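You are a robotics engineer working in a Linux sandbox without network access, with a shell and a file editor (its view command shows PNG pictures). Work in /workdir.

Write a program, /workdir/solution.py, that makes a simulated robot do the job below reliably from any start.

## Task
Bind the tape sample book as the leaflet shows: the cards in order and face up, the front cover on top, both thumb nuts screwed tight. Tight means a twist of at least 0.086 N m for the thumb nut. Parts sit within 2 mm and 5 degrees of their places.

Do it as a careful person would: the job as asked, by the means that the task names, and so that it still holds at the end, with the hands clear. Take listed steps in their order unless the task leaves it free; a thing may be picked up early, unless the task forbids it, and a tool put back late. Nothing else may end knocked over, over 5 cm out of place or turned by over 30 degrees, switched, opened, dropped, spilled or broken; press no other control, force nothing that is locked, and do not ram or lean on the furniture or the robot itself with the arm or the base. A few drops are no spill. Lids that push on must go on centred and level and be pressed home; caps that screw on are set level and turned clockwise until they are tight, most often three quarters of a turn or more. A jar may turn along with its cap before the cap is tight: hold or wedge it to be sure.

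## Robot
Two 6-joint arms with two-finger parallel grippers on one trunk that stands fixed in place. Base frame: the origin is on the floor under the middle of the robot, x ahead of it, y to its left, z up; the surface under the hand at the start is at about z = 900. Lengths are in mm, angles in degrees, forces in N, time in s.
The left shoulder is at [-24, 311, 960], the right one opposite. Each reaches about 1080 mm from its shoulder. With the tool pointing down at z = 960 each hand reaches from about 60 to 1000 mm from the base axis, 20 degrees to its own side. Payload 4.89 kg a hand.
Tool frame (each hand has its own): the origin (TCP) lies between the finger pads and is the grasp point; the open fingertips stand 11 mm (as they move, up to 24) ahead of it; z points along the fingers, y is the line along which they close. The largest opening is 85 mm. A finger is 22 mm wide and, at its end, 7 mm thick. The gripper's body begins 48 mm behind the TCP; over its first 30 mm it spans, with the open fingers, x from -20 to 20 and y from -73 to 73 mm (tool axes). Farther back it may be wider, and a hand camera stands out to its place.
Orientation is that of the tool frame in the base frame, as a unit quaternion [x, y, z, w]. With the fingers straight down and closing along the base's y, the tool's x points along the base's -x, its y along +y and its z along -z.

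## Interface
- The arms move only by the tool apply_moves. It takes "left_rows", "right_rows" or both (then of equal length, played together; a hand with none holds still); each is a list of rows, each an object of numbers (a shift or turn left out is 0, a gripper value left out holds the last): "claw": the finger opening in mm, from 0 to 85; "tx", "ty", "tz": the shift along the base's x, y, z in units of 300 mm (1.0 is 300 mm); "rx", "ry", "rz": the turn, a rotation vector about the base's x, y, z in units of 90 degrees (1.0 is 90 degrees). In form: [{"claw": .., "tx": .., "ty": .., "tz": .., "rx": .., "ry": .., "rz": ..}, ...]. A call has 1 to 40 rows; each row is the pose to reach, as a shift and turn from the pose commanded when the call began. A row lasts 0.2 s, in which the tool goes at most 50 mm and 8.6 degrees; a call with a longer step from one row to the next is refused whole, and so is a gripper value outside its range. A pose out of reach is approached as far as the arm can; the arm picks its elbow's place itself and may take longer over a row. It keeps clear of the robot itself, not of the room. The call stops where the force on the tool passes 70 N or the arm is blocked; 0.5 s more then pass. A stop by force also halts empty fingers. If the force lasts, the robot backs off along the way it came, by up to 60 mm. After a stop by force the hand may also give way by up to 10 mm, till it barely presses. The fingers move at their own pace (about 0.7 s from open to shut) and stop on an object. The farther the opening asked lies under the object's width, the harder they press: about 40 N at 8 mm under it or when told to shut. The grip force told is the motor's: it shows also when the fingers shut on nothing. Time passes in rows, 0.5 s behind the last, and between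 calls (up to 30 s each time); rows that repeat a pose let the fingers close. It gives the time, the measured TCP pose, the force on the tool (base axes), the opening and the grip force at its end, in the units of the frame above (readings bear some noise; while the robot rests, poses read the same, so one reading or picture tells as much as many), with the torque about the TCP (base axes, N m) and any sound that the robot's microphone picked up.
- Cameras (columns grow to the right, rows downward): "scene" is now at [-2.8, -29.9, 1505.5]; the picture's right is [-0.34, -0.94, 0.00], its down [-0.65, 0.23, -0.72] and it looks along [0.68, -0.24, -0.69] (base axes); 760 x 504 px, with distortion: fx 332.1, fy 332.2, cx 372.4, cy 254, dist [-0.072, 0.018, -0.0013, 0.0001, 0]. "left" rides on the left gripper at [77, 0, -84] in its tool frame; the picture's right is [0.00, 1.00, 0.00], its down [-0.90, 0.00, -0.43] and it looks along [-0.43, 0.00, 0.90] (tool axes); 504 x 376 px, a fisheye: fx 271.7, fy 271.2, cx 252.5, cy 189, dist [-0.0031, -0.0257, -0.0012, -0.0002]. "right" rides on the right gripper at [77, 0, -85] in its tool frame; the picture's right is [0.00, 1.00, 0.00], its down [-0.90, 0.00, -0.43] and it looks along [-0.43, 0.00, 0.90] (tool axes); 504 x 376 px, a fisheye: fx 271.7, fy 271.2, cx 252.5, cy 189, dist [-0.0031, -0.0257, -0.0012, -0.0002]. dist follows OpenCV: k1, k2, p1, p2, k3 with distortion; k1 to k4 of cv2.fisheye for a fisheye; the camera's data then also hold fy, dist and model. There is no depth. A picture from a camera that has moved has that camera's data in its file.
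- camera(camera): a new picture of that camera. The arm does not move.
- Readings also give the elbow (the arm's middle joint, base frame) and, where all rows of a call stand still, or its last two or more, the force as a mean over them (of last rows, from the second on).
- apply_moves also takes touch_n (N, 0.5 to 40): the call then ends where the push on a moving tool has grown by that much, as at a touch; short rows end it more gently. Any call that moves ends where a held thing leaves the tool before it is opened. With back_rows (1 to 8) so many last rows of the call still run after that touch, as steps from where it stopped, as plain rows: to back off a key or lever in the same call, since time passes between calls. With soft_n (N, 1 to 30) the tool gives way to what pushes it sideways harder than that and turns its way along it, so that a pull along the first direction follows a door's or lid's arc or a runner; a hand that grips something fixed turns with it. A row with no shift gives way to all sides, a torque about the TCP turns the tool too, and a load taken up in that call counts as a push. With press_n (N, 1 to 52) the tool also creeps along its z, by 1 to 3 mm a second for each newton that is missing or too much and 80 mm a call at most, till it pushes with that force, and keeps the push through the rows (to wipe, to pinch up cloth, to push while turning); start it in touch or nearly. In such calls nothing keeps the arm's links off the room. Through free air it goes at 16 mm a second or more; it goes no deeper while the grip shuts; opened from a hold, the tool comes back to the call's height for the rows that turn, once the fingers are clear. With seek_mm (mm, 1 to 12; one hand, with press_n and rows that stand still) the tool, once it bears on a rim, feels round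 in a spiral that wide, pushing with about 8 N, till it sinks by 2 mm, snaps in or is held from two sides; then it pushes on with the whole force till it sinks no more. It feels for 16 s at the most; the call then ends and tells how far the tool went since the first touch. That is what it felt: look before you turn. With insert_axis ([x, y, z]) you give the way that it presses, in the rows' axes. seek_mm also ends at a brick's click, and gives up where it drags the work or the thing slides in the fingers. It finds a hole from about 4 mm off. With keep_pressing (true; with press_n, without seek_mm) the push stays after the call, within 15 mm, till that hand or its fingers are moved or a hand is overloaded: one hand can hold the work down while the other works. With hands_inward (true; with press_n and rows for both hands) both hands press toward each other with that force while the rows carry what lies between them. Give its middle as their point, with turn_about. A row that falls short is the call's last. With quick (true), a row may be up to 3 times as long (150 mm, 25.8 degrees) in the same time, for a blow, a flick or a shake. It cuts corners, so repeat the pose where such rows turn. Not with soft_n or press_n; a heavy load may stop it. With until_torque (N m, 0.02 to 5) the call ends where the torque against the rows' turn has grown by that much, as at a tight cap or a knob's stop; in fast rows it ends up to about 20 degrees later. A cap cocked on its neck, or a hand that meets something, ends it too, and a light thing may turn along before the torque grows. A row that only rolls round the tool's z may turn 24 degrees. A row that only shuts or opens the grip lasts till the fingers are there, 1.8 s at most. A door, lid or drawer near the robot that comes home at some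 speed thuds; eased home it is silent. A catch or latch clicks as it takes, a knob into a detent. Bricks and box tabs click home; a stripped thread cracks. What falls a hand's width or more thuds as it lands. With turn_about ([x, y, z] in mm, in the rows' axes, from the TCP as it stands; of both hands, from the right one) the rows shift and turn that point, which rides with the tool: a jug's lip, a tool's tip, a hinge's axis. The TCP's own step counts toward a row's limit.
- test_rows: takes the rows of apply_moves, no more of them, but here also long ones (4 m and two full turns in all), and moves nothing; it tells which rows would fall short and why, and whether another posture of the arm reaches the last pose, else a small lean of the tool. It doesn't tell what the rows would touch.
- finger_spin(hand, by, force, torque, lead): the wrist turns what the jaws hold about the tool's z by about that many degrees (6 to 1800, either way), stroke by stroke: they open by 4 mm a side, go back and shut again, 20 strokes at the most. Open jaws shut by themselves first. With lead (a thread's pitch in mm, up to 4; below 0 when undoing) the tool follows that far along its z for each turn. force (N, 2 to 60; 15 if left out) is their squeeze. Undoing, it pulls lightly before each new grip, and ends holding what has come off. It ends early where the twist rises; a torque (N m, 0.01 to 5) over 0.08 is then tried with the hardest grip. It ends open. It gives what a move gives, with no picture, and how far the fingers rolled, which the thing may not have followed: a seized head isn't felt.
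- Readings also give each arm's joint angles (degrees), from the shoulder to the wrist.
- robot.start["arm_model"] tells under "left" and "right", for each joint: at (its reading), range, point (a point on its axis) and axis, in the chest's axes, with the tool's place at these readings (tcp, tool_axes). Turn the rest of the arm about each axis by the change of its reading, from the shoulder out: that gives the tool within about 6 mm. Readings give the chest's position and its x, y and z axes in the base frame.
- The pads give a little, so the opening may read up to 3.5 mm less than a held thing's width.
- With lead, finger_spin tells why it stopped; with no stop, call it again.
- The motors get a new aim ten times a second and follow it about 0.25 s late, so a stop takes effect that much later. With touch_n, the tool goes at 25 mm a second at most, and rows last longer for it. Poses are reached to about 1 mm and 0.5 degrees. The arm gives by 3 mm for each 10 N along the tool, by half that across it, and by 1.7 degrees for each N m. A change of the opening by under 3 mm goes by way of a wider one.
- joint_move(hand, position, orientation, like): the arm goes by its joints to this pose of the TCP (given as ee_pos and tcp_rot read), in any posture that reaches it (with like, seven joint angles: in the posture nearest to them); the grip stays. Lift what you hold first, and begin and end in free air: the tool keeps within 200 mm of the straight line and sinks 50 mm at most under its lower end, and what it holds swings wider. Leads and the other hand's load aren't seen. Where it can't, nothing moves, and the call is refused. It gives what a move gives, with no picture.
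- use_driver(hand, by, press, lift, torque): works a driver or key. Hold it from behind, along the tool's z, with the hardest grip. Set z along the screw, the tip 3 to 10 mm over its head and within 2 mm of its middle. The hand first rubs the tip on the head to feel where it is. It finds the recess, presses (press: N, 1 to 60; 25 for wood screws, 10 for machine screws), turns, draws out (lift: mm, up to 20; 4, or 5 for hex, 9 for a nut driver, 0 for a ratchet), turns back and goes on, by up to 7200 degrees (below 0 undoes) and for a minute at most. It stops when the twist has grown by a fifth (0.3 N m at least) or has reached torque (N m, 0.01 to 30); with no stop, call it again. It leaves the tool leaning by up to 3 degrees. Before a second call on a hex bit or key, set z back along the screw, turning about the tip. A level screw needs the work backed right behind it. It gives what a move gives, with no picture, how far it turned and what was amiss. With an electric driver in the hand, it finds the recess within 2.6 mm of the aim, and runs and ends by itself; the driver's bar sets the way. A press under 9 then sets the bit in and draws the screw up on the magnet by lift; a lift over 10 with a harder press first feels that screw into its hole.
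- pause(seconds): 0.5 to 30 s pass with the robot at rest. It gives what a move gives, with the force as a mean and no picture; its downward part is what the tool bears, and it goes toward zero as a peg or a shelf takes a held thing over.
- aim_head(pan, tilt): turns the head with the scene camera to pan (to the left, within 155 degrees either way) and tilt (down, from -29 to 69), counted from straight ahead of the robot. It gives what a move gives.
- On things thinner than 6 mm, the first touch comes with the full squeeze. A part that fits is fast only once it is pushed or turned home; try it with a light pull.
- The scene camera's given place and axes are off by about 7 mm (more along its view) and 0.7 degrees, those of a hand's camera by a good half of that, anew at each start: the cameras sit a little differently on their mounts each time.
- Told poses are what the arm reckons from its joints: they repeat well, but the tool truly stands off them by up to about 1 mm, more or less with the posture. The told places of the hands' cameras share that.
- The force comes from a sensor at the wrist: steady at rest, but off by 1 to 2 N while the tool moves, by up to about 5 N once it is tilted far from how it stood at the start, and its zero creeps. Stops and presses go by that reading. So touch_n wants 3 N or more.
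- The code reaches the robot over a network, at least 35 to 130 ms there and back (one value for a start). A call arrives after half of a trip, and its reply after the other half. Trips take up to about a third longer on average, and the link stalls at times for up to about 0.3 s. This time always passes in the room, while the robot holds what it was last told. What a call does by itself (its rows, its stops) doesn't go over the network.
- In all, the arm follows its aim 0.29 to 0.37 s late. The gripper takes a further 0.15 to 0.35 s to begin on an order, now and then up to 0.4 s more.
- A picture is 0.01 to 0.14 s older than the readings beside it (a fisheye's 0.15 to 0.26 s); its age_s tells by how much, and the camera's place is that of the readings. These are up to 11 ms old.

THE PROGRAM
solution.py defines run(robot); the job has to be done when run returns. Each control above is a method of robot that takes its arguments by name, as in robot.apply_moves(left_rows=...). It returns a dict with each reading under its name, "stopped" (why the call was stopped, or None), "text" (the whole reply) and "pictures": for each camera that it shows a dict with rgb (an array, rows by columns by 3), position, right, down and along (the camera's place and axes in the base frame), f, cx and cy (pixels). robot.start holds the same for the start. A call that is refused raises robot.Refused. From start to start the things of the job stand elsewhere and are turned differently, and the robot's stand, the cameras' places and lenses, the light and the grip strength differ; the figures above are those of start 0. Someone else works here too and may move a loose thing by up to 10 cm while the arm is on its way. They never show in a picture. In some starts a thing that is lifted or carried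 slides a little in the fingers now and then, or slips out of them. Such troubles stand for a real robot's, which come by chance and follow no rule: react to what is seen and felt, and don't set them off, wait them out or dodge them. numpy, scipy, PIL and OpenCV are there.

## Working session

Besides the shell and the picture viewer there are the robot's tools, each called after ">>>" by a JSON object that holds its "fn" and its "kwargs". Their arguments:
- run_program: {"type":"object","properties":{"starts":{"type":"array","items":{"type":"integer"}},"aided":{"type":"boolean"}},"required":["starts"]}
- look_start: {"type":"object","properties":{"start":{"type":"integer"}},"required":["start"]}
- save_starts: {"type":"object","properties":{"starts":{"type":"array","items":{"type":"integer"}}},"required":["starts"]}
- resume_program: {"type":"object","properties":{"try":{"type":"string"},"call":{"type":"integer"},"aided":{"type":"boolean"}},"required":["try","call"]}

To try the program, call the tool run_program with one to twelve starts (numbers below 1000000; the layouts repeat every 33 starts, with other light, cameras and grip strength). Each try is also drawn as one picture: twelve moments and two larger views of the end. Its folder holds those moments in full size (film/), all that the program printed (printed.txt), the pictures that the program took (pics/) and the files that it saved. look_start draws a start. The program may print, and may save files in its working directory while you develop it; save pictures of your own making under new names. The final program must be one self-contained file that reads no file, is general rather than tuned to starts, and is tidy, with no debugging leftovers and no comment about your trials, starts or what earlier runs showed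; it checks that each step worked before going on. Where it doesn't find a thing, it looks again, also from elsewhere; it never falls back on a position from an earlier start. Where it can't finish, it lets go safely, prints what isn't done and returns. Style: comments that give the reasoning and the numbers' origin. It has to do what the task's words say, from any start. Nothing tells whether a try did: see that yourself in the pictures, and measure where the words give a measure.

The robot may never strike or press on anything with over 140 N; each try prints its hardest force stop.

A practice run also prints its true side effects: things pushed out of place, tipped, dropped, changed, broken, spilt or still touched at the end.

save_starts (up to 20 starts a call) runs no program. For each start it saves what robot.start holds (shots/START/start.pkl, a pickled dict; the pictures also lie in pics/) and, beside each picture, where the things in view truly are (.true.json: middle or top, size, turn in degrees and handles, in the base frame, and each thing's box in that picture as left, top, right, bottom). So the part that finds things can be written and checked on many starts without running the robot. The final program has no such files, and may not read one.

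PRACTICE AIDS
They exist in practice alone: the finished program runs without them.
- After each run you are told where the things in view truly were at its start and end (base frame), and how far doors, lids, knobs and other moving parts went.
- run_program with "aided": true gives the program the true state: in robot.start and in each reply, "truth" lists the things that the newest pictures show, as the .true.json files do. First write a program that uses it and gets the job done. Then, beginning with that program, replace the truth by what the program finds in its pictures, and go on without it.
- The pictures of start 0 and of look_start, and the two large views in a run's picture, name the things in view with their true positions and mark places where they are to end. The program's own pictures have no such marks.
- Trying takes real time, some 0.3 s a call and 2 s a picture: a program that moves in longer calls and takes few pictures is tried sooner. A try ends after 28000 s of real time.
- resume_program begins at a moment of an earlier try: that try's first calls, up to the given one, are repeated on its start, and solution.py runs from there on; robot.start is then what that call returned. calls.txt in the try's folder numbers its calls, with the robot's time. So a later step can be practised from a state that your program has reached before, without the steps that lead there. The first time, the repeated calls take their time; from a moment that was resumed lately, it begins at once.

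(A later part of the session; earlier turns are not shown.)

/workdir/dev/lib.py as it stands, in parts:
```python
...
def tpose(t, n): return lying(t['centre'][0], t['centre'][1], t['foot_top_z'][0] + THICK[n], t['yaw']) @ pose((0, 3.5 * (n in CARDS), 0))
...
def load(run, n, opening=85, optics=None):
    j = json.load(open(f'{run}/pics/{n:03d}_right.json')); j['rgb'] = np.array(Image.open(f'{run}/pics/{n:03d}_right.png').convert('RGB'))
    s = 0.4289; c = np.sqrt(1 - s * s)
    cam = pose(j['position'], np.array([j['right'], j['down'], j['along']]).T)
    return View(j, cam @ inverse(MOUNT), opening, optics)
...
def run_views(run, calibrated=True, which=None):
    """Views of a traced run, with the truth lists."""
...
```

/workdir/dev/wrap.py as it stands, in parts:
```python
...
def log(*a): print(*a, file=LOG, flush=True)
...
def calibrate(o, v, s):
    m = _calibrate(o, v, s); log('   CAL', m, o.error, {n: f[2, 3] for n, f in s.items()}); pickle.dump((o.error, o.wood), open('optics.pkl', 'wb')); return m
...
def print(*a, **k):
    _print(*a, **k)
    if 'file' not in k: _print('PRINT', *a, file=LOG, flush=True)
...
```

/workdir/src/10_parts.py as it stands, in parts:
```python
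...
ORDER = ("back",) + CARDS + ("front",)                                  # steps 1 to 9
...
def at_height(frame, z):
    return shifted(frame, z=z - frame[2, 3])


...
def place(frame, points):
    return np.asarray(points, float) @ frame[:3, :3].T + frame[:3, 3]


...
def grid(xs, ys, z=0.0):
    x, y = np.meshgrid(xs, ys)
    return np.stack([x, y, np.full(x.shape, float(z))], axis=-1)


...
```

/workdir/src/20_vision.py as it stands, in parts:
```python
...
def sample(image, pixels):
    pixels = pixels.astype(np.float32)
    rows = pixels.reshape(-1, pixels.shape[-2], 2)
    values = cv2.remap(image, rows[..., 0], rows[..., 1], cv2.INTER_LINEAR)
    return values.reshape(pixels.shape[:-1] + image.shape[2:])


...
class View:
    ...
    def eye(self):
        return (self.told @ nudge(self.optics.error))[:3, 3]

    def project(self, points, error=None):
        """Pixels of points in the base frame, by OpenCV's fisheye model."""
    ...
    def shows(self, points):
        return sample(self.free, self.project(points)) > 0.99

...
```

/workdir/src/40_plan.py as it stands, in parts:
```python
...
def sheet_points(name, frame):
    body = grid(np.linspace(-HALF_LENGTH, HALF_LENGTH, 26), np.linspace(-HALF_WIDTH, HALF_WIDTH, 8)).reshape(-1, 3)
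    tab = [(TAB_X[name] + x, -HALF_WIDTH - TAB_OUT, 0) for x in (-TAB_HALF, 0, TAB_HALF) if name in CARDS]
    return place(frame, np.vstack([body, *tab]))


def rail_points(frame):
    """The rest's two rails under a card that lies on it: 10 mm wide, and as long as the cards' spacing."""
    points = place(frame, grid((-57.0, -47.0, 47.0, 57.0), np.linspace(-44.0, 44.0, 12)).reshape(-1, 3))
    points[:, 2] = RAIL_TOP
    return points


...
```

>>> {"fn": "run_program", "kwargs": {"starts": [1003,1033,1031,1028,1015,1013,1018,1011,1019,1020,1001,1029], "aided": true}}

```text
start 1003: the program ran to its end; ended at 76 s after 43 calls; force stops 0; side effects: none; picture: runs/023_start1003/film.png
truly, at the start (base frame, mm): back cover middle [672.0, -247.0, 918.0], turned 175.0 degrees; red swatch card middle [366.0, -206.0, 915.0], turned 176.0 degrees; orange swatch card middle [889.0, -302.0, 915.0], turned 171.0 degrees; yellow swatch card middle [353.0, -381.0, 915.0], turned 176.0 degrees; green swatch card middle [916.0, -128.0, 915.0], turned 171.0 degrees; blue swatch card middle [373.0, -118.0, 915.0], turned 176.0 degrees; purple swatch card middle [876.0, -389.0, 915.0], turned 171.0 degrees; pink swatch card middle [360.0, -294.0, 915.0], turned 176.0 degrees; front cover middle [902.0, -219.0, 916.0], turned 171.0 degrees; thumb nut middle [783.0, -204.0, 906.0], turned -85.0 degrees; thumb nut middle [715.0, -156.0, 906.0], turned 139.0 degrees; sample book leaflet middle [640.0, -544.0, 1033.0], turned 180.0 degrees; card rest middle [363.0, -250.0, 907.0], turned 176.0 degrees; top drawer middle [550.0, -275.0, 779.0], slid to 0.0 (shut 0.0, open 475.0); card rest middle [896.0, -259.0, 907.0], turned 171.0 degrees
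truly, at the end (base frame, mm): back cover middle [672.0, -247.0, 918.0], turned 175.0 degrees; red swatch card middle [366.0, -206.0, 915.0], turned 176.0 degrees; orange swatch card middle [889.0, -302.0, 915.0], turned 171.0 degrees; yellow swatch card middle [353.0, -381.0, 915.0], turned 176.0 degrees; green swatch card middle [916.0, -128.0, 915.0], turned 171.0 degrees; blue swatch card middle [373.0, -118.0, 915.0], turned 176.0 degrees; purple swatch card middle [876.0, -389.0, 915.0], turned 171.0 degrees; pink swatch card middle [360.0, -294.0, 915.0], turned 176.0 degrees; front cover middle [902.0, -219.0, 916.0], turned 171.0 degrees; thumb nut middle [783.0, -204.0, 906.0], turned -85.0 degrees; thumb nut middle [715.0, -156.0, 906.0], turned 139.0 degrees; card rest middle [896.0, -259.0, 907.0], turned 171.0 degrees; top drawer middle [550.0, -275.0, 779.0], slid to 0.0 (shut 0.0, open 475.0); sample book leaflet middle [640.0, -544.0, 1033.0], turned 180.0 degrees; card rest middle [363.0, -250.0, 907.0], turned 176.0 degrees
truly, parts that move: top drawer slides from 0 (shut) to 475 (open) mm: 0 at the start, 0 to 0 on the way, 0 at the end; second drawer slides from 0 (shut) to 475 (open) mm: 0 at the start, 0 to 0 on the way, 0 at the end

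start 1033: the program ran to its end; ended at 82 s after 46 calls; force stops 0; side effects: none; picture: runs/023_start1033/film.png
truly, at the start (base frame, mm): back cover middle [643.0, -324.0, 918.0], turned -173.0 degrees; red swatch card middle [385.0, -312.0, 915.0], turned 178.0 degrees; orange swatch card middle [850.0, -393.0, 915.0], turned 168.0 degrees; yellow swatch card middle [380.0, -488.0, 915.0], turned 178.0 degrees; green swatch card middle [888.0, -222.0, 915.0], turned 168.0 degrees; blue swatch card middle [387.0, -224.0, 915.0], turned 178.0 degrees; purple swatch card middle [831.0, -479.0, 915.0], turned 168.0 degrees; pink swatch card middle [383.0, -400.0, 915.0], turned 178.0 degrees; front cover middle [868.0, -311.0, 916.0], turned 168.0 degrees; thumb nut middle [707.0, -234.0, 906.0], turned 154.0 degrees; thumb nut middle [490.0, -351.0, 906.0], turned -149.0 degrees; sample book leaflet middle [628.0, -643.0, 1033.0], turned 178.0 degrees; card rest middle [384.0, -357.0, 907.0], turned 178.0 degrees
truly, at the end (base frame, mm): back cover middle [643.0, -324.0, 918.0], turned -173.0 degrees; red swatch card middle [385.0, -312.0, 915.0], turned 178.0 degrees; orange swatch card middle [850.0, -393.0, 915.0], turned 168.0 degrees; yellow swatch card middle [380.0, -488.0, 915.0], turned 178.0 degrees; green swatch card middle [888.0, -222.0, 915.0], turned 168.0 degrees; blue swatch card middle [387.0, -224.0, 915.0], turned 178.0 degrees; purple swatch card middle [831.0, -479.0, 915.0], turned 168.0 degrees; pink swatch card middle [383.0, -400.0, 915.0], turned 178.0 degrees; front cover middle [868.0, -311.0, 916.0], turned 168.0 degrees; thumb nut middle [707.0, -234.0, 906.0], turned 154.0 degrees; thumb nut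 middle [490.0, -351.0, 906.0], turned -149.0 degrees; card rest middle [384.0, -357.0, 907.0], turned 178.0 degrees; top drawer middle [550.0, -375.0, 779.0], slid to 0.0 (shut 0.0, open 475.0); sample book leaflet middle [628.0, -643.0, 1033.0], turned 178.0 degrees; card rest middle [860.0, -351.0, 907.0], turned 168.0 degrees; second drawer middle [550.0, -375.0, 635.0], slid to 0.0 (shut 0.0, open 475.0)
truly, parts that move: top drawer slides from 0 (shut) to 475 (open) mm: 0 at the start, 0 to 0 on the way, 0 at the end; second drawer slides from 0 (shut) to 475 (open) mm: 0 at the start, 0 to 0 on the way, 0 at the end

start 1031: the program ran to its end; ended at 71 s after 43 calls; force stops 0; side effects: none; picture: runs/023_start1031/film.png
truly, at the start (base frame, mm): back cover middle [581.0, -307.0, 918.0], turned -6.0 degrees; red swatch card middle [376.0, -212.0, 915.0], turned -175.0 degrees; orange swatch card middle [839.0, -286.0, 915.0], turned -171.0 degrees; yellow swatch card middle [392.0, -387.0, 915.0], turned -175.0 degrees; green swatch card middle [812.0, -112.0, 915.0], turned -171.0 degrees; blue swatch card middle [369.0, -124.0, 915.0], turned -175.0 degrees; purple swatch card middle [853.0, -373.0, 915.0], turned -171.0 degrees; pink swatch card middle [384.0, -300.0, 915.0], turned -175.0 degrees; front cover middle [826.0, -202.0, 916.0], turned -171.0 degrees; thumb nut middle [620.0, -205.0, 906.0], turned -143.0 degrees; thumb nut middle [565.0, -134.0, 906.0], turned -165.0 degrees; sample book leaflet middle [640.0, -544.0, 1033.0], turned 180.0 degrees; card rest middle [380.0, -256.0, 907.0], turned -175.0 degrees
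truly, at the end (base frame, mm): back cover middle [581.0, -307.0, 918.0], turned -6.0 degrees; red swatch card middle [376.0, -212.0, 915.0], turned -175.0 degrees; orange swatch card middle [839.0, -286.0, 915.0], turned -171.0 degrees; yellow swatch card middle [392.0, -387.0, 915.0], turned -175.0 degrees; green swatch card middle [812.0, -112.0, 915.0], turned -171.0 degrees; blue swatch card middle [369.0, -124.0, 915.0], turned -175.0 degrees; purple swatch card middle [853.0, -373.0, 915.0], turned -171.0 degrees; pink swatch card middle [384.0, -300.0, 915.0], turned -175.0 degrees; front cover middle [826.0, -202.0, 916.0], turned -171.0 degrees; thumb nut middle [620.0, -205.0, 906.0], turned -143.0 degrees; thumb nut middle [565.0, -134.0, 906.0], turned -165.0 degrees; card rest middle [832.0, -243.0, 907.0], turned -171.0 degrees; card rest middle [380.0, -256.0, 907.0], turned -175.0 degrees; top drawer middle [550.0, -275.0, 779.0], slid to 0.0 (shut 0.0, open 475.0); sample book leaflet middle [640.0, -544.0, 1033.0], turned 180.0 degrees; second drawer middle [550.0, -275.0, 635.0], slid to 0.0 (shut 0.0, open 475.0)
truly, parts that move: top drawer slides from 0 (shut) to 475 (open) mm: 0 at the start, 0 to 0 on the way, 0 at the end; second drawer slides from 0 (shut) to 475 (open) mm: 0 at the start, 0 to 0 on the way, 0 at the end

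start 1028: the program ran to its end; ended at 83 s after 46 calls; force stops 0; side effects: none; picture: runs/023_start1028/film.png
truly, at the start (base frame, mm): back cover middle [629.0, -400.0, 918.0], turned 173.0 degrees; red swatch card middle [334.0, -313.0, 915.0], turned -174.0 degrees; orange swatch card middle [830.0, -385.0, 915.0], turned -178.0 degrees; yellow swatch card middle [352.0, -488.0, 915.0], turned -174.0 degrees; green swatch card middle [824.0, -209.0, 915.0], turned -178.0 degrees; blue swatch card middle [325.0, -225.0, 915.0], turned -174.0 degrees; purple swatch card middle [834.0, -473.0, 915.0], turned -178.0 degrees; pink swatch card middle [343.0, -400.0, 915.0], turned -174.0 degrees; front cover middle [827.0, -300.0, 916.0], turned -178.0 degrees; thumb nut middle [514.0, -339.0, 906.0], turned -175.0 degrees; thumb nut middle [442.0, -329.0, 906.0], turned 169.0 degrees; card rest middle [339.0, -357.0, 907.0], turned -174.0 degrees; sample book leaflet middle [585.0, -640.0, 1033.0], turned 180.0 degrees
truly, at the end (base frame, mm): back cover middle [629.0, -400.0, 918.0], turned 173.0 degrees; red swatch card middle [334.0, -313.0, 915.0], turned -174.0 degrees; orange swatch card middle [830.0, -385.0, 915.0], turned -178.0 degrees; yellow swatch card middle [352.0, -488.0, 915.0], turned -174.0 degrees; green swatch card middle [824.0, -209.0, 915.0], turned -178.0 degrees; blue swatch card middle [325.0, -225.0, 915.0], turned -174.0 degrees; purple swatch card middle [834.0, -473.0, 915.0], turned -178.0 degrees; pink swatch card middle [343.0, -400.0, 915.0], turned -174.0 degrees; front cover middle [827.0, -300.0, 916.0], turned -178.0 degrees; thumb nut middle [514.0, -339.0, 906.0], turned -175.0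 degrees; thumb nut middle [442.0, -329.0, 906.0], turned 169.0 degrees; card rest middle [339.0, -357.0, 907.0], turned -174.0 degrees; top drawer middle [500.0, -375.0, 779.0], slid to 0.0 (shut 0.0, open 475.0); sample book leaflet middle [585.0, -640.0, 1033.0], turned 180.0 degrees; card rest middle [829.0, -341.0, 907.0], turned -178.0 degrees; second drawer middle [500.0, -375.0, 635.0], slid to 0.0 (shut 0.0, open 475.0)
truly, parts that move: top drawer slides from 0 (shut) to 475 (open) mm: 0 at the start, 0 to 0 on the way, 0 at the end; second drawer slides from 0 (shut) to 475 (open) mm: 0 at the start, 0 to 0 on the way, 0 at the end

start 1015: the program ran to its end; ended at 80 s after 44 calls; force stops 0; side effects: none; picture: runs/023_start1015/film.png
truly, at the start (base frame, mm): back cover middle [627.0, -233.0, 918.0], turned -4.0 degrees; red swatch card middle [371.0, -229.0, 915.0], turned 174.0 degrees; orange swatch card middle [904.0, -300.0, 915.0], turned 174.0 degrees; yellow swatch card middle [353.0, -404.0, 915.0], turned 174.0 degrees; green swatch card middle [923.0, -125.0, 915.0], turned 174.0 degrees; blue swatch card middle [379.0, -141.0, 915.0], turned 174.0 degrees; purple swatch card middle [895.0, -387.0, 915.0], turned 174.0 degrees; pink swatch card middle [362.0, -316.0, 915.0], turned 174.0 degrees; front cover middle [913.0, -216.0, 916.0], turned 174.0 degrees; thumb nut middle [766.0, -232.0, 906.0], turned -153.0 degrees; thumb nut middle [483.0, -277.0, 906.0], turned -169.0 degrees; sample book leaflet middle [687.0, -549.0, 1033.0], turned -180.0 degrees; card rest middle [366.0, -273.0, 907.0], turned 174.0 degrees
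truly, at the end (base frame, mm): back cover middle [627.0, -233.0, 918.0], turned -4.0 degrees; red swatch card middle [371.0, -229.0, 915.0], turned 174.0 degrees; orange swatch card middle [904.0, -300.0, 915.0], turned 174.0 degrees; yellow swatch card middle [353.0, -404.0, 915.0], turned 174.0 degrees; green swatch card middle [923.0, -125.0, 915.0], turned 174.0 degrees; blue swatch card middle [379.0, -141.0, 915.0], turned 174.0 degrees; purple swatch card middle [895.0, -387.0, 915.0], turned 174.0 degrees; pink swatch card middle [362.0, -316.0, 915.0], turned 174.0 degrees; front cover middle [913.0, -216.0, 916.0], turned 174.0 degrees; thumb nut middle [766.0, -232.0, 906.0], turned -153.0 degrees; thumb nut middle [483.0, -277.0, 906.0], turned -169.0 degrees; card rest middle [366.0, -273.0, 907.0], turned 174.0 degrees; top drawer middle [550.0, -275.0, 779.0], slid to 0.0 (shut 0.0, open 475.0); sample book leaflet middle [687.0, -549.0, 1033.0], turned -180.0 degrees; card rest middle [909.0, -256.0, 907.0], turned 174.0 degrees; second drawer middle [550.0, -275.0, 635.0], slid to 0.0 (shut 0.0, open 475.0)
truly, parts that move: top drawer slides from 0 (shut) to 475 (open) mm: 0 at the start, 0 to 0 on the way, 0 at the end; second drawer slides from 0 (shut) to 475 (open) mm: 0 at the start, 0 to 0 on the way, 0 at the end

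start 1013: the program ran to its end; ended at 70 s after 42 calls; force stops 0; side effects: none; picture: runs/023_start1013/film.png
truly, at the start (base frame, mm): back cover middle [657.0, -332.0, 918.0], turned -123.0 degrees; red swatch card middle [438.0, -209.0, 915.0], turned 179.0 degrees; orange swatch card middle [847.0, -300.0, 915.0], turned 168.0 degrees; yellow swatch card middle [433.0, -385.0, 915.0], turned 179.0 degrees; green swatch card middle [884.0, -128.0, 915.0], turned 168.0 degrees; blue swatch card middle [440.0, -121.0, 915.0], turned 179.0 degrees; purple swatch card middle [829.0, -386.0, 915.0], turned 168.0 degrees; pink swatch card middle [436.0, -297.0, 915.0], turned 179.0 degrees; front cover middle [865.0, -217.0, 916.0], turned 168.0 degrees; thumb nut middle [542.0, -284.0, 906.0], turned -145.0 degrees; thumb nut middle [629.0, -143.0, 906.0], turned 157.0 degrees; card rest middle [437.0, -254.0, 907.0], turned 179.0 degrees; sample book leaflet middle [622.0, -549.0, 1033.0], turned 180.0 degrees; top drawer middle [550.0, -275.0, 779.0], slid to 0.0 (shut 0.0, open 475.0)
truly, at the end (base frame, mm): back cover middle [657.0, -332.0, 918.0], turned -123.0 degrees; red swatch card middle [438.0, -209.0, 915.0], turned 179.0 degrees; orange swatch card middle [847.0, -300.0, 915.0], turned 168.0 degrees; yellow swatch card middle [433.0, -385.0, 915.0], turned 179.0 degrees; green swatch card middle [884.0, -128.0, 915.0], turned 168.0 degrees; blue swatch card middle [440.0, -121.0, 915.0], turned 179.0 degrees; purple swatch card middle [829.0, -386.0, 915.0], turned 168.0 degrees; pink swatch card middle [436.0, -297.0, 915.0], turned 179.0 degrees; front cover middle [865.0, -217.0, 916.0], turned 168.0 degrees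; thumb nut middle [542.0, -284.0, 906.0], turned -145.0 degrees; thumb nut middle [629.0, -143.0, 906.0], turned 157.0 degrees; card rest middle [856.0, -258.0, 907.0], turned 168.0 degrees; card rest middle [437.0, -254.0, 907.0], turned 179.0 degrees; top drawer middle [550.0, -275.0, 779.0], slid to 0.0 (shut 0.0, open 475.0); sample book leaflet middle [622.0, -549.0, 1033.0], turned 180.0 degrees
truly, parts that move: top drawer slides from 0 (shut) to 475 (open) mm: 0 at the start, 0 to 0 on the way, 0 at the end; second drawer slides from 0 (shut) to 475 (open) mm: 0 at the start, 0 to 0 on the way, 0 at the end

start 1018: the program ran to its end; ended at 73 s after 42 calls; force stops 0; side effects: none; picture: runs/023_start1018/film.png
truly, at the start (base frame, mm): back cover middle [671.0, -258.0, 918.0], turned -154.0 degrees; red swatch card middle [471.0, -195.0, 915.0], turned -179.0 degrees; orange swatch card middle [855.0, -297.0, 915.0], turned 166.0 degrees; yellow swatch card middle [473.0, -371.0, 915.0], turned -179.0 degrees; green swatch card middle [897.0, -126.0, 915.0], turned 166.0 degrees; blue swatch card middle [470.0, -107.0, 915.0], turned -179.0 degrees; purple swatch card middle [835.0, -383.0, 915.0], turned 166.0 degrees; pink swatch card middle [472.0, -283.0, 915.0], turned -179.0 degrees; front cover middle [875.0, -215.0, 916.0], turned 166.0 degrees; thumb nut middle [734.0, -152.0, 906.0], turned 155.0 degrees; thumb nut middle [642.0, -142.0, 906.0], turned 156.0 degrees; sample book leaflet middle [649.0, -548.0, 1033.0], turned -180.0 degrees; card rest middle [472.0, -239.0, 907.0], turned -179.0 degrees
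truly, at the end (base frame, mm): back cover middle [671.0, -258.0, 918.0], turned -154.0 degrees; red swatch card middle [471.0, -195.0, 915.0], turned -179.0 degrees; orange swatch card middle [855.0, -297.0, 915.0], turned 166.0 degrees; yellow swatch card middle [473.0, -371.0, 915.0], turned -179.0 degrees; green swatch card middle [897.0, -126.0, 915.0], turned 166.0 degrees; blue swatch card middle [470.0, -107.0, 915.0], turned -179.0 degrees; purple swatch card middle [835.0, -383.0, 915.0], turned 166.0 degrees; pink swatch card middle [472.0, -283.0, 915.0], turned -179.0 degrees; front cover middle [875.0, -215.0, 916.0], turned 166.0 degrees; thumb nut middle [734.0, -152.0, 906.0], turned 155.0 degrees; thumb nut middle [642.0, -142.0, 906.0], turned 156.0 degrees; card rest middle [866.0, -255.0, 907.0], turned 166.0 degrees; card rest middle [472.0, -239.0, 907.0], turned -179.0 degrees; top drawer middle [550.0, -275.0, 779.0], slid to 0.0 (shut 0.0, open 475.0); sample book leaflet middle [649.0, -548.0, 1033.0], turned -180.0 degrees
truly, parts that move: top drawer slides from 0 (shut) to 475 (open) mm: 0 at the start, 0 to 0 on the way, 0 at the end; second drawer slides from 0 (shut) to 475 (open) mm: 0 at the start, 0 to 0 on the way, 0 at the end

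start 1011: the program ran to its end; ended at 75 s after 43 calls; force stops 0; side effects: none; picture: runs/023_start1011/film.png
truly, at the start (base frame, mm): back cover middle [686.0, -304.0, 918.0], turned 174.0 degrees; red swatch card middle [474.0, -207.0, 915.0], turned -168.0 degrees; orange swatch card middle [926.0, -286.0, 915.0], turned -179.0 degrees; yellow swatch card middle [512.0, -379.0, 915.0], turned -168.0 degrees; green swatch card middle [923.0, -110.0, 915.0], turned -179.0 degrees; blue swatch card middle [456.0, -121.0, 915.0], turned -168.0 degrees; purple swatch card middle [927.0, -373.0, 915.0], turned -179.0 degrees; pink swatch card middle [493.0, -293.0, 915.0], turned -168.0 degrees; front cover middle [924.0, -201.0, 916.0], turned -179.0 degrees; thumb nut middle [644.0, -225.0, 906.0], turned -163.0 degrees; thumb nut middle [786.0, -243.0, 906.0], turned -176.0 degrees; sample book leaflet middle [690.0, -544.0, 1033.0], turned 180.0 degrees; card rest middle [484.0, -250.0, 907.0], turned -168.0 degrees; top drawer middle [600.0, -275.0, 779.0], slid to 0.0 (shut 0.0, open 475.0)
truly, at the end (base frame, mm): back cover middle [686.0, -304.0, 918.0], turned 174.0 degrees; red swatch card middle [474.0, -207.0, 915.0], turned -168.0 degrees; orange swatch card middle [926.0, -286.0, 915.0], turned -179.0 degrees; yellow swatch card middle [512.0, -379.0, 915.0], turned -168.0 degrees; green swatch card middle [923.0, -110.0, 915.0], turned -179.0 degrees; blue swatch card middle [456.0, -121.0, 915.0], turned -168.0 degrees; purple swatch card middle [927.0, -373.0, 915.0], turned -179.0 degrees; pink swatch card middle [493.0, -293.0, 915.0], turned -168.0 degrees; front cover middle [924.0, -201.0, 916.0],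 turned -179.0 degrees; thumb nut middle [644.0, -225.0, 906.0], turned -163.0 degrees; thumb nut middle [786.0, -243.0, 906.0], turned -176.0 degrees; card rest middle [925.0, -242.0, 907.0], turned -179.0 degrees; sample book leaflet middle [690.0, -544.0, 1033.0], turned 180.0 degrees; top drawer middle [600.0, -275.0, 779.0], slid to 0.0 (shut 0.0, open 475.0); card rest middle [484.0, -250.0, 907.0], turned -168.0 degrees; letter e block middle [1259.0, -181.0, 916.0], turned 177.0 degrees
truly, parts that move: top drawer slides from 0 (shut) to 475 (open) mm: 0 at the start, 0 to 0 on the way, 0 at the end; second drawer slides from 0 (shut) to 475 (open) mm: 0 at the start, 0 to 0 on the way, 0 at the end

start 1019: the program ran to its end; ended at 84 s after 46 calls; force stops 0; side effects: none; picture: runs/023_start1019/film.png
truly, at the start (base frame, mm): back cover middle [621.0, -394.0, 918.0], turned 14.0 degrees; red swatch card middle [338.0, -352.0, 915.0], turned 169.0 degrees; orange swatch card middle [825.0, -447.0, 915.0], turned -173.0 degrees; yellow swatch card middle [303.0, -525.0, 915.0], turned 169.0 degrees; green swatch card middle [804.0, -272.0, 915.0], turned -173.0 degrees; blue swatch card middle [355.0, -266.0, 915.0], turned 169.0 degrees; purple swatch card middle [836.0, -534.0, 915.0], turned -173.0 degrees; pink swatch card middle [321.0, -439.0, 915.0], turned 169.0 degrees; front cover middle [815.0, -363.0, 916.0], turned -173.0 degrees; thumb nut middle [647.0, -314.0, 906.0], turned 177.0 degrees; thumb nut middle [578.0, -289.0, 906.0], turned 43.0 degrees; card rest middle [329.0, -396.0, 907.0], turned 169.0 degrees
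truly, at the end (base frame, mm): back cover middle [621.0, -394.0, 918.0], turned 14.0 degrees; red swatch card middle [338.0, -352.0, 915.0], turned 169.0 degrees; orange swatch card middle [825.0, -447.0, 915.0], turned -173.0 degrees; yellow swatch card middle [303.0, -525.0, 915.0], turned 169.0 degrees; green swatch card middle [804.0, -272.0, 915.0], turned -173.0 degrees; blue swatch card middle [355.0, -266.0, 915.0], turned 169.0 degrees; purple swatch card middle [836.0, -534.0, 915.0], turned -173.0 degrees; pink swatch card middle [321.0, -439.0, 915.0], turned 169.0 degrees; front cover middle [815.0, -363.0, 916.0], turned -173.0 degrees; thumb nut middle [647.0, -314.0, 906.0], turned 177.0 degrees; thumb nut middle [578.0, -289.0, 906.0], turned 43.0 degrees; card rest middle [820.0, -404.0, 907.0], turned -173.0 degrees; top drawer middle [500.0, -425.0, 779.0], slid to 0.0 (shut 0.0, open 475.0); card rest middle [329.0, -396.0, 907.0], turned 169.0 degrees; sample book leaflet middle [590.0, -694.0, 1033.0], turned 180.0 degrees
truly, parts that move: top drawer slides from 0 (shut) to 475 (open) mm: 0 at the start, 0 to 0 on the way, 0 at the end; second drawer slides from 0 (shut) to 475 (open) mm: 0 at the start, 0 to 0 on the way, 0 at the end

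start 1020: the program ran to its end; ended at 76 s after 43 calls; force stops 0; side effects: none; picture: runs/023_start1020/film.png
truly, at the start (base frame, mm): back cover middle [647.0, -336.0, 918.0], turned 97.0 degrees; red swatch card middle [513.0, -259.0, 915.0], turned 167.0 degrees; orange swatch card middle [848.0, -349.0, 915.0], turned -174.0 degrees; yellow swatch card middle [473.0, -430.0, 915.0], turned 167.0 degrees; green swatch card middle [831.0, -174.0, 915.0], turned -174.0 degrees; blue swatch card middle [533.0, -173.0, 915.0], turned 167.0 degrees; purple swatch card middle [856.0, -436.0, 915.0], turned -174.0 degrees; pink swatch card middle [493.0, -345.0, 915.0], turned 167.0 degrees; front cover middle [839.0, -265.0, 916.0], turned -174.0 degrees; thumb nut middle [719.0, -278.0, 906.0], turned -104.0 degrees; thumb nut middle [732.0, -320.0, 906.0], turned -150.0 degrees; sample book leaflet middle [679.0, -599.0, 1033.0], turned -179.0 degrees; card rest middle [503.0, -302.0, 907.0], turned 167.0 degrees
truly, at the end (base frame, mm): back cover middle [647.0, -336.0, 918.0], turned 97.0 degrees; red swatch card middle [513.0, -259.0, 915.0], turned 167.0 degrees; orange swatch card middle [848.0, -349.0, 915.0], turned -174.0 degrees; yellow swatch card middle [473.0, -430.0, 915.0], turned 167.0 degrees; green swatch card middle [831.0, -174.0, 915.0], turned -174.0 degrees; blue swatch card middle [533.0, -173.0, 915.0], turned 167.0 degrees; purple swatch card middle [856.0, -436.0, 915.0], turned -174.0 degrees; pink swatch card middle [493.0, -345.0, 915.0], turned 167.0 degrees; front cover middle [839.0, -265.0, 916.0], turned -174.0 degrees; thumb nut middle [719.0, -278.0, 906.0], turned -104.0 degrees;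 thumb nut middle [732.0, -320.0, 906.0], turned -150.0 degrees; card rest middle [843.0, -306.0, 907.0], turned -174.0 degrees; sample book leaflet middle [679.0, -599.0, 1033.0], turned -179.0 degrees; card rest middle [503.0, -302.0, 907.0], turned 167.0 degrees; top drawer middle [600.0, -325.0, 779.0], slid to 0.0 (shut 0.0, open 475.0)
truly, parts that move: top drawer slides from 0 (shut) to 475 (open) mm: 0 at the start, 0 to 0 on the way, 0 at the end; second drawer slides from 0 (shut) to 475 (open) mm: 0 at the start, 0 to 0 on the way, 0 at the end

start 1001: the program ran to its end; ended at 72 s after 43 calls; force stops 0; side effects: none; picture: runs/023_start1001/film.png
truly, at the start (base frame, mm): back cover middle [689.0, -294.0, 918.0], turned -175.0 degrees; red swatch card middle [451.0, -202.0, 915.0], turned -167.0 degrees; orange swatch card middle [863.0, -279.0, 915.0], turned 176.0 degrees; yellow swatch card middle [491.0, -374.0, 915.0], turned -167.0 degrees; green swatch card middle [874.0, -103.0, 915.0], turned 176.0 degrees; blue swatch card middle [431.0, -117.0, 915.0], turned -167.0 degrees; purple swatch card middle [858.0, -366.0, 915.0], turned 176.0 degrees; pink swatch card middle [471.0, -288.0, 915.0], turned -167.0 degrees; front cover middle [868.0, -194.0, 916.0], turned 176.0 degrees; thumb nut middle [723.0, -179.0, 906.0], turned -30.0 degrees; thumb nut middle [634.0, -193.0, 906.0], turned 156.0 degrees; sample book leaflet middle [676.0, -542.0, 1033.0], turned -180.0 degrees; card rest middle [461.0, -246.0, 907.0], turned -167.0 degrees; top drawer middle [600.0, -275.0, 779.0], slid to 0.0 (shut 0.0, open 475.0); card rest middle [866.0, -235.0, 907.0], turned 176.0 degrees
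truly, at the end (base frame, mm): back cover middle [689.0, -294.0, 918.0], turned -175.0 degrees; red swatch card middle [451.0, -202.0, 915.0], turned -167.0 degrees; orange swatch card middle [863.0, -279.0, 915.0], turned 176.0 degrees; yellow swatch card middle [491.0, -374.0, 915.0], turned -167.0 degrees; green swatch card middle [874.0, -103.0, 915.0], turned 176.0 degrees; blue swatch card middle [431.0, -117.0, 915.0], turned -167.0 degrees; purple swatch card middle [858.0, -366.0, 915.0], turned 176.0 degrees; pink swatch card middle [471.0, -288.0, 915.0], turned -167.0 degrees; front cover middle [868.0, -194.0, 916.0], turned 176.0 degrees; thumb nut middle [723.0, -179.0, 906.0], turned -30.0 degrees; thumb nut middle [634.0, -193.0, 906.0], turned 156.0 degrees; card rest middle [866.0, -235.0, 907.0], turned 176.0 degrees; card rest middle [461.0, -246.0, 907.0], turned -167.0 degrees; top drawer middle [600.0, -275.0, 779.0], slid to 0.0 (shut 0.0, open 475.0); sample book leaflet middle [676.0, -542.0, 1033.0], turned -180.0 degrees; second drawer middle [600.0, -275.0, 635.0], slid to 0.0 (shut 0.0, open 475.0)
truly, parts that move: top drawer slides from 0 (shut) to 475 (open) mm: 0 at the start, 0 to 0 on the way, 0 at the end; second drawer slides from 0 (shut) to 475 (open) mm: 0 at the start, 0 to 0 on the way, 0 at the end

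start 1029: the program ran to its end; ended at 74 s after 42 calls; force stops 0; side effects: none; picture: runs/023_start1029/film.png
truly, at the start (base frame, mm): back cover middle [673.0, -270.0, 918.0], turned -153.0 degrees; red swatch card middle [393.0, -211.0, 915.0], turned 173.0 degrees; orange swatch card middle [900.0, -289.0, 915.0], turned 177.0 degrees; yellow swatch card middle [372.0, -386.0, 915.0], turned 173.0 degrees; green swatch card middle [908.0, -113.0, 915.0], turned 177.0 degrees; blue swatch card middle [403.0, -124.0, 915.0], turned 173.0 degrees; purple swatch card middle [896.0, -377.0, 915.0], turned 177.0 degrees; pink swatch card middle [382.0, -299.0, 915.0], turned 173.0 degrees; front cover middle [904.0, -204.0, 916.0], turned 177.0 degrees; thumb nut middle [708.0, -165.0, 906.0], turned 28.0 degrees; thumb nut middle [566.0, -218.0, 906.0], turned 24.0 degrees; card rest middle [387.0, -255.0, 907.0], turned 173.0 degrees; sample book leaflet middle [640.0, -544.0, 1033.0], turned 180.0 degrees; top drawer middle [550.0, -275.0, 779.0], slid to 0.0 (shut 0.0, open 475.0)
truly, at the end (base frame, mm): back cover middle [673.0, -270.0, 918.0], turned -153.0 degrees; red swatch card middle [393.0, -211.0, 915.0], turned 173.0 degrees; orange swatch card middle [900.0, -289.0, 915.0], turned 177.0 degrees; yellow swatch card middle [372.0, -386.0, 915.0], turned 173.0 degrees; green swatch card middle [908.0, -113.0, 915.0], turned 177.0 degrees; blue swatch card middle [403.0, -124.0, 915.0], turned 173.0 degrees; purple swatch card middle [896.0, -377.0, 915.0], turned 177.0 degrees; pink swatch card middle [382.0, -299.0, 915.0], turned 173.0 degrees; front cover middle [904.0, -204.0, 916.0], turned 177.0 degrees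; thumb nut middle [708.0, -165.0, 906.0], turned 28.0 degrees; thumb nut middle [566.0, -218.0, 906.0], turned 24.0 degrees; card rest middle [387.0, -255.0, 907.0], turned 173.0 degrees; top drawer middle [550.0, -275.0, 779.0], slid to 0.0 (shut 0.0, open 475.0); card rest middle [902.0, -245.0, 907.0], turned 177.0 degrees; sample book leaflet middle [640.0, -544.0, 1033.0], turned 180.0 degrees; second drawer middle [550.0, -275.0, 635.0], slid to 0.0 (shut 0.0, open 475.0)
truly, parts that move: top drawer slides from 0 (shut) to 475 (open) mm: 0 at the start, 0 to 0 on the way, 0 at the end; second drawer slides from 0 (shut) to 475 (open) mm: 0 at the start, 0 to 0 on the way, 0 at the end
```

```bash
cd /workdir && cat > /tmp/m.py <<'E'
exec(open('/workdir/dev/lib.py').read())
rows=[]
for s in (1003,1033,1031):
    V,o=run_views(f'023_start{s}')
    rows.append(np.hstack([V[i].rgb for i in (0,2,3,9)]))
    print(s,len(V),o.wood)
rows.append(np.hstack([run_views(f'023_start{s}')[0][i].rgb for s,i in ((1003,10),(1003,-1),(1033,14),(1033,-1))]))
Image.fromarray(np.vstack(rows)).save('/tmp/m.png')
E
python3 /tmp/m.py
```

```text
1003 18 [ 0.33 -0.59]
1033 18 [ 0.14 -0.47]
1031 18 [ 0.42 -0.67]
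```

View /tmp/m.png

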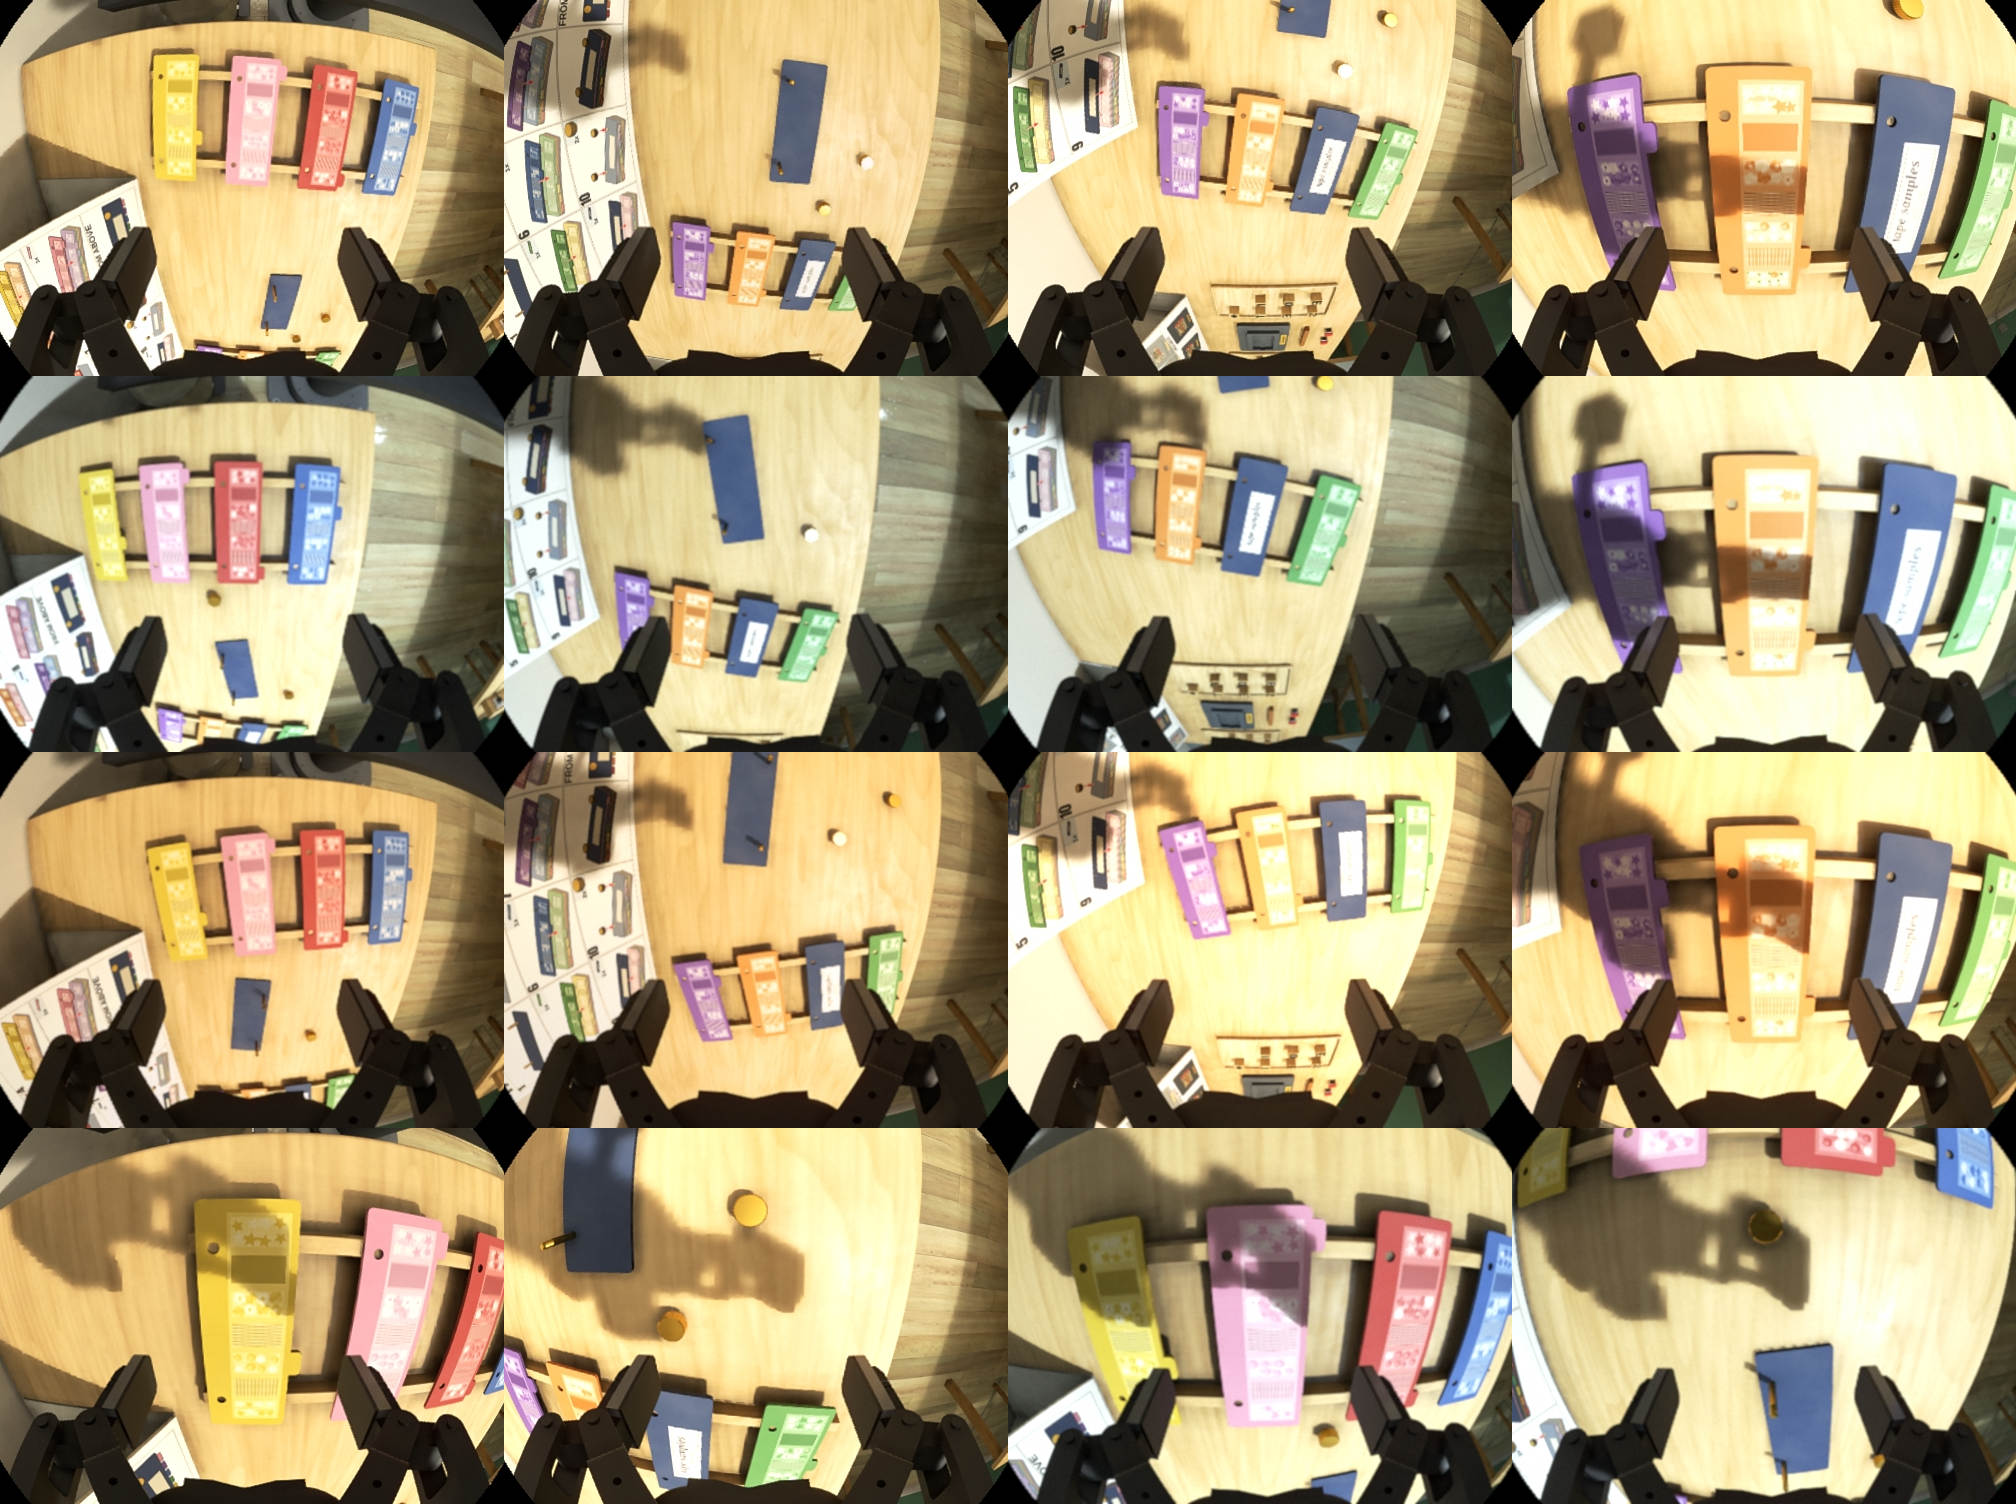

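```bash
cd /workdir && cat >> dev/lib.py <<'E'
RUNS = [os.path.basename(r) for r in sorted(glob.glob('runs/020_*') + glob.glob('runs/023_*'))]
def truth_of(V):
    T, nuts = {}, []
    for v in V:
        for t in v.truth:
            T[t['name'].split()[0]] = t
            if t['name'] == 'thumb nut' and t['centre'] not in nuts: nuts.append(t['centre'])
    S = {n: tpose(T[n], n) for n in ORDER if n in T}; S['back'] = at_height(S['back'], 904)
    return S, nuts, T
E
cat > /tmp/lab.py <<'E'
exec(open('/workdir/dev/lib.py').read())
D={}
for r in RUNS:
    L,o=run_views(r,calibrated=False); V=L[:7] if r.startswith('020') and r not in ('020_start25','020_start29','020_start30') else (L[:4] if r.startswith('020') else L[:len(L)])
    S,nuts,T=truth_of(V[:4])
    if r.startswith('023') or len(V)==7: m=calibrate(o,V[:7],S)
    else: m=None
    pickle.dump(o.error,open(f'/tmp/err_{r}.pkl','wb'))
    obs=np.vstack([sheet_points(n,f) for n,f in S.items()]+[rail_points(f) for f in S.values()]+[np.array(nuts)])
    g=grid(np.arange(300,960,8.),np.arange(T['sample']['centre'][1]+130,S['blue'][1,3],8.),900).reshape(-1,3)
    g=g[np.linalg.norm(g[:,None,:2]-obs[None,:,:2],axis=2).min(1)>32]
    for i,v in enumerate(V):
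        img=cv2.GaussianBlur(v.rgb.astype(np.float32),(0,0),0.7)
        pts={'wood':g}
        for n,f in S.items(): pts[n]=place(f,grid(np.r_[-38:39:2.],(18.,20.,21.5)).reshape(-1,3))
        for n,p in pts.items():
            ray=v.eye()-p; ok=v.shows(p[None])[0]&(ray[:,2]/np.linalg.norm(ray,axis=1)>0.6)
            if ok.sum()>10: D.setdefault(r,{}).setdefault(n,[]).append(np.c_[sample(img,v.project(p[ok])[None])[0],np.full(ok.sum(),i)])
    print(r,m,o.error,flush=True)
pickle.dump({r:{n:np.vstack(x) for n,x in d.items()} for r,d in D.items()},open('/tmp/lab.pkl','wb'))
E
time python3 /tmp/lab.py 2>&1 | cut -c1-150
```

```text
020_start1 0.17574909595662022 [ 4.33 -1.46  0.95  0.   -0.02 -0.02  0.3  -0.11 -0.16  0.19]
020_start2 0.17495610545670195 [-1.28  4.87  4.47 -0.16  0.32 -0.27 -0.    0.05 -0.37  0.05]
020_start24 0.19760954980281567 [ 2.96 -2.6   3.39  0.03  0.2   0.11 -0.04  0.01 -0.57  0.16]
020_start25 None [0. 0. 0. 0. 0. 0. 0. 0. 0. 0.]
020_start27 0.17175011456034595 [-0.87 -3.17 -7.66  0.02  0.71  0.15  0.03  0.02 -0.1   0.69]
020_start29 None [0. 0. 0. 0. 0. 0. 0. 0. 0. 0.]
020_start3 0.2016920782834476 [ 0.1  -2.75  1.26 -0.02  0.33  0.16 -0.02  0.    0.82 -0.1 ]
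020_start30 None [0. 0. 0. 0. 0. 0. 0. 0. 0. 0.]
020_start32 0.21930596582012427 [-0.06 -1.09 -2.56 -0.   -0.01 -0.31  0.11 -0.01 -0.02 -0.04]
020_start5 0.22453451674824465 [ 3.06  3.63 -2.78 -0.08  0.08 -0.05  0.18 -0.   -0.15 -0.04]
020_start7 0.20092694499354513 [ 1.68 -0.79 -2.37 -0.57 -0.03 -0.37 -0.21  0.05  0.19  1.6 ]
020_start8 0.2861135189848898 [-0.69  2.41 -2.06  0.21 -0.06  0.17 -0.13 -0.06 -0.89 -0.04]
023_start1001 0.18173357457438072 [-0.58 -2.87 -1.08  0.06  0.28  0.41  0.13  0.   -0.11 -0.02]
023_start1003 0.250022555574026 [ 1.87  3.48  1.91 -0.09  0.54 -0.15  0.12  0.02 -0.14 -0.  ]
023_start1011 0.25634846649791476 [ 3.06  4.5  -1.   -0.27  0.39  0.02  0.45 -0.11  0.12 -0.58]
023_start1013 0.3247967629181383 [-0.34 -1.34  0.74 -0.34  0.3  -0.11 -0.21 -0.15  0.42 -0.1 ]
023_start1015 0.21066231622130366 [-0.08 -0.37 -0.68 -0.07 -0.38  0.08  0.01  0.02  0.4   0.15]
023_start1018 0.26443091993583734 [-2.41  2.39 -3.46 -0.09  0.55 -0.23  0.   -0.12 -0.1  -0.1 ]
023_start1019 0.2114964334254695 [-3.26  1.9  -4.45  0.24  0.22 -0.07  0.09 -0.14 -0.51  0.43]
023_start1020 0.17426508824944537 [-2.06  1.62 -7.38 -0.12  0.48 -0.09  0.12 -0.05  0.12 -0.15]
023_start1028 0.24953192168559188 [-2.17  4.76 -7.73 -0.29 -0.06  0.16  0.4  -0.02  0.1   0.07]
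023_start1029 0.23718543132049238 [-1.74  1.95 11.69  0.01 -0.21 -0.05  0.41 -0.03  0.04 -0.09]
023_start1031 0.2588551335952931 [ 1.55  2.12 -6.25 -0.22 -0.16  0.25  0.1  -0.01 -0.   -0.05]
023_start1033 0.19234937397875732 [-2.08 -2.37 -2.06 -0.12  0.47  0.61  0.15 -0.03 -0.29 -0.22]
real	1m4.694s
user	1m19.965s
sys	0m6.307s
```

```bash
cd /workdir && cat > /tmp/pl.py <<'E'
exec(open('/workdir/dev/lib.py').read())
D=pickle.load(open('/tmp/lab.pkl','rb'))
COL=dict(wood=(160,130,90),back=(20,30,90),front=(60,60,130),red=(255,0,0),orange=(255,140,0),yellow=(220,220,0),green=(0,170,0),blue=(0,120,255),purple=(150,0,220),pink=(255,130,200))
def tone(x,st):
    v=x/255.; l=np.where(v<0.04045,v/12.92,((v+0.055)/1.055)**2.4); return np.log(l/(1-st*l)+0.004)/2.2
tiles=[]
for r in ['020_start25','020_start29','023_start1003','023_start1031','023_start1033','023_start1013','023_start1011','023_start1020']:
    im=np.full((480,480,3),255,np.uint8)
    for k in np.arange(-1.5,1.6,0.5):
        cv2.line(im,(int(200+k*220),0),(int(200+k*220),480),(225,225,225)); cv2.line(im,(0,int(170-k*200)),(480,int(170-k*200)),(225,225,225))
    for n,x in D[r].items():
        L=tone(x[:,:3],0.7); h=np.c_[L[:,0]-L[:,1],L[:,2]-L[:,1]]
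        for (a,b),p in list(zip(h,x))[::(4 if n=='wood' else 1)]:
            c=COL[n]
            if p[:3].max()>251 and n=='wood': c=(0,0,0)
            cv2.circle(im,(int(200+a*220),int(170-b*200)),1,c,-1)
    cv2.putText(im,r,(5,470),0,0.5,(0,0,0)); tiles.append(im)
Image.fromarray(np.vstack([np.hstack(tiles[:4]),np.hstack(tiles[4:])])).save('/tmp/m.png')
E
python3 /tmp/pl.py
```

```text
(no output)
```

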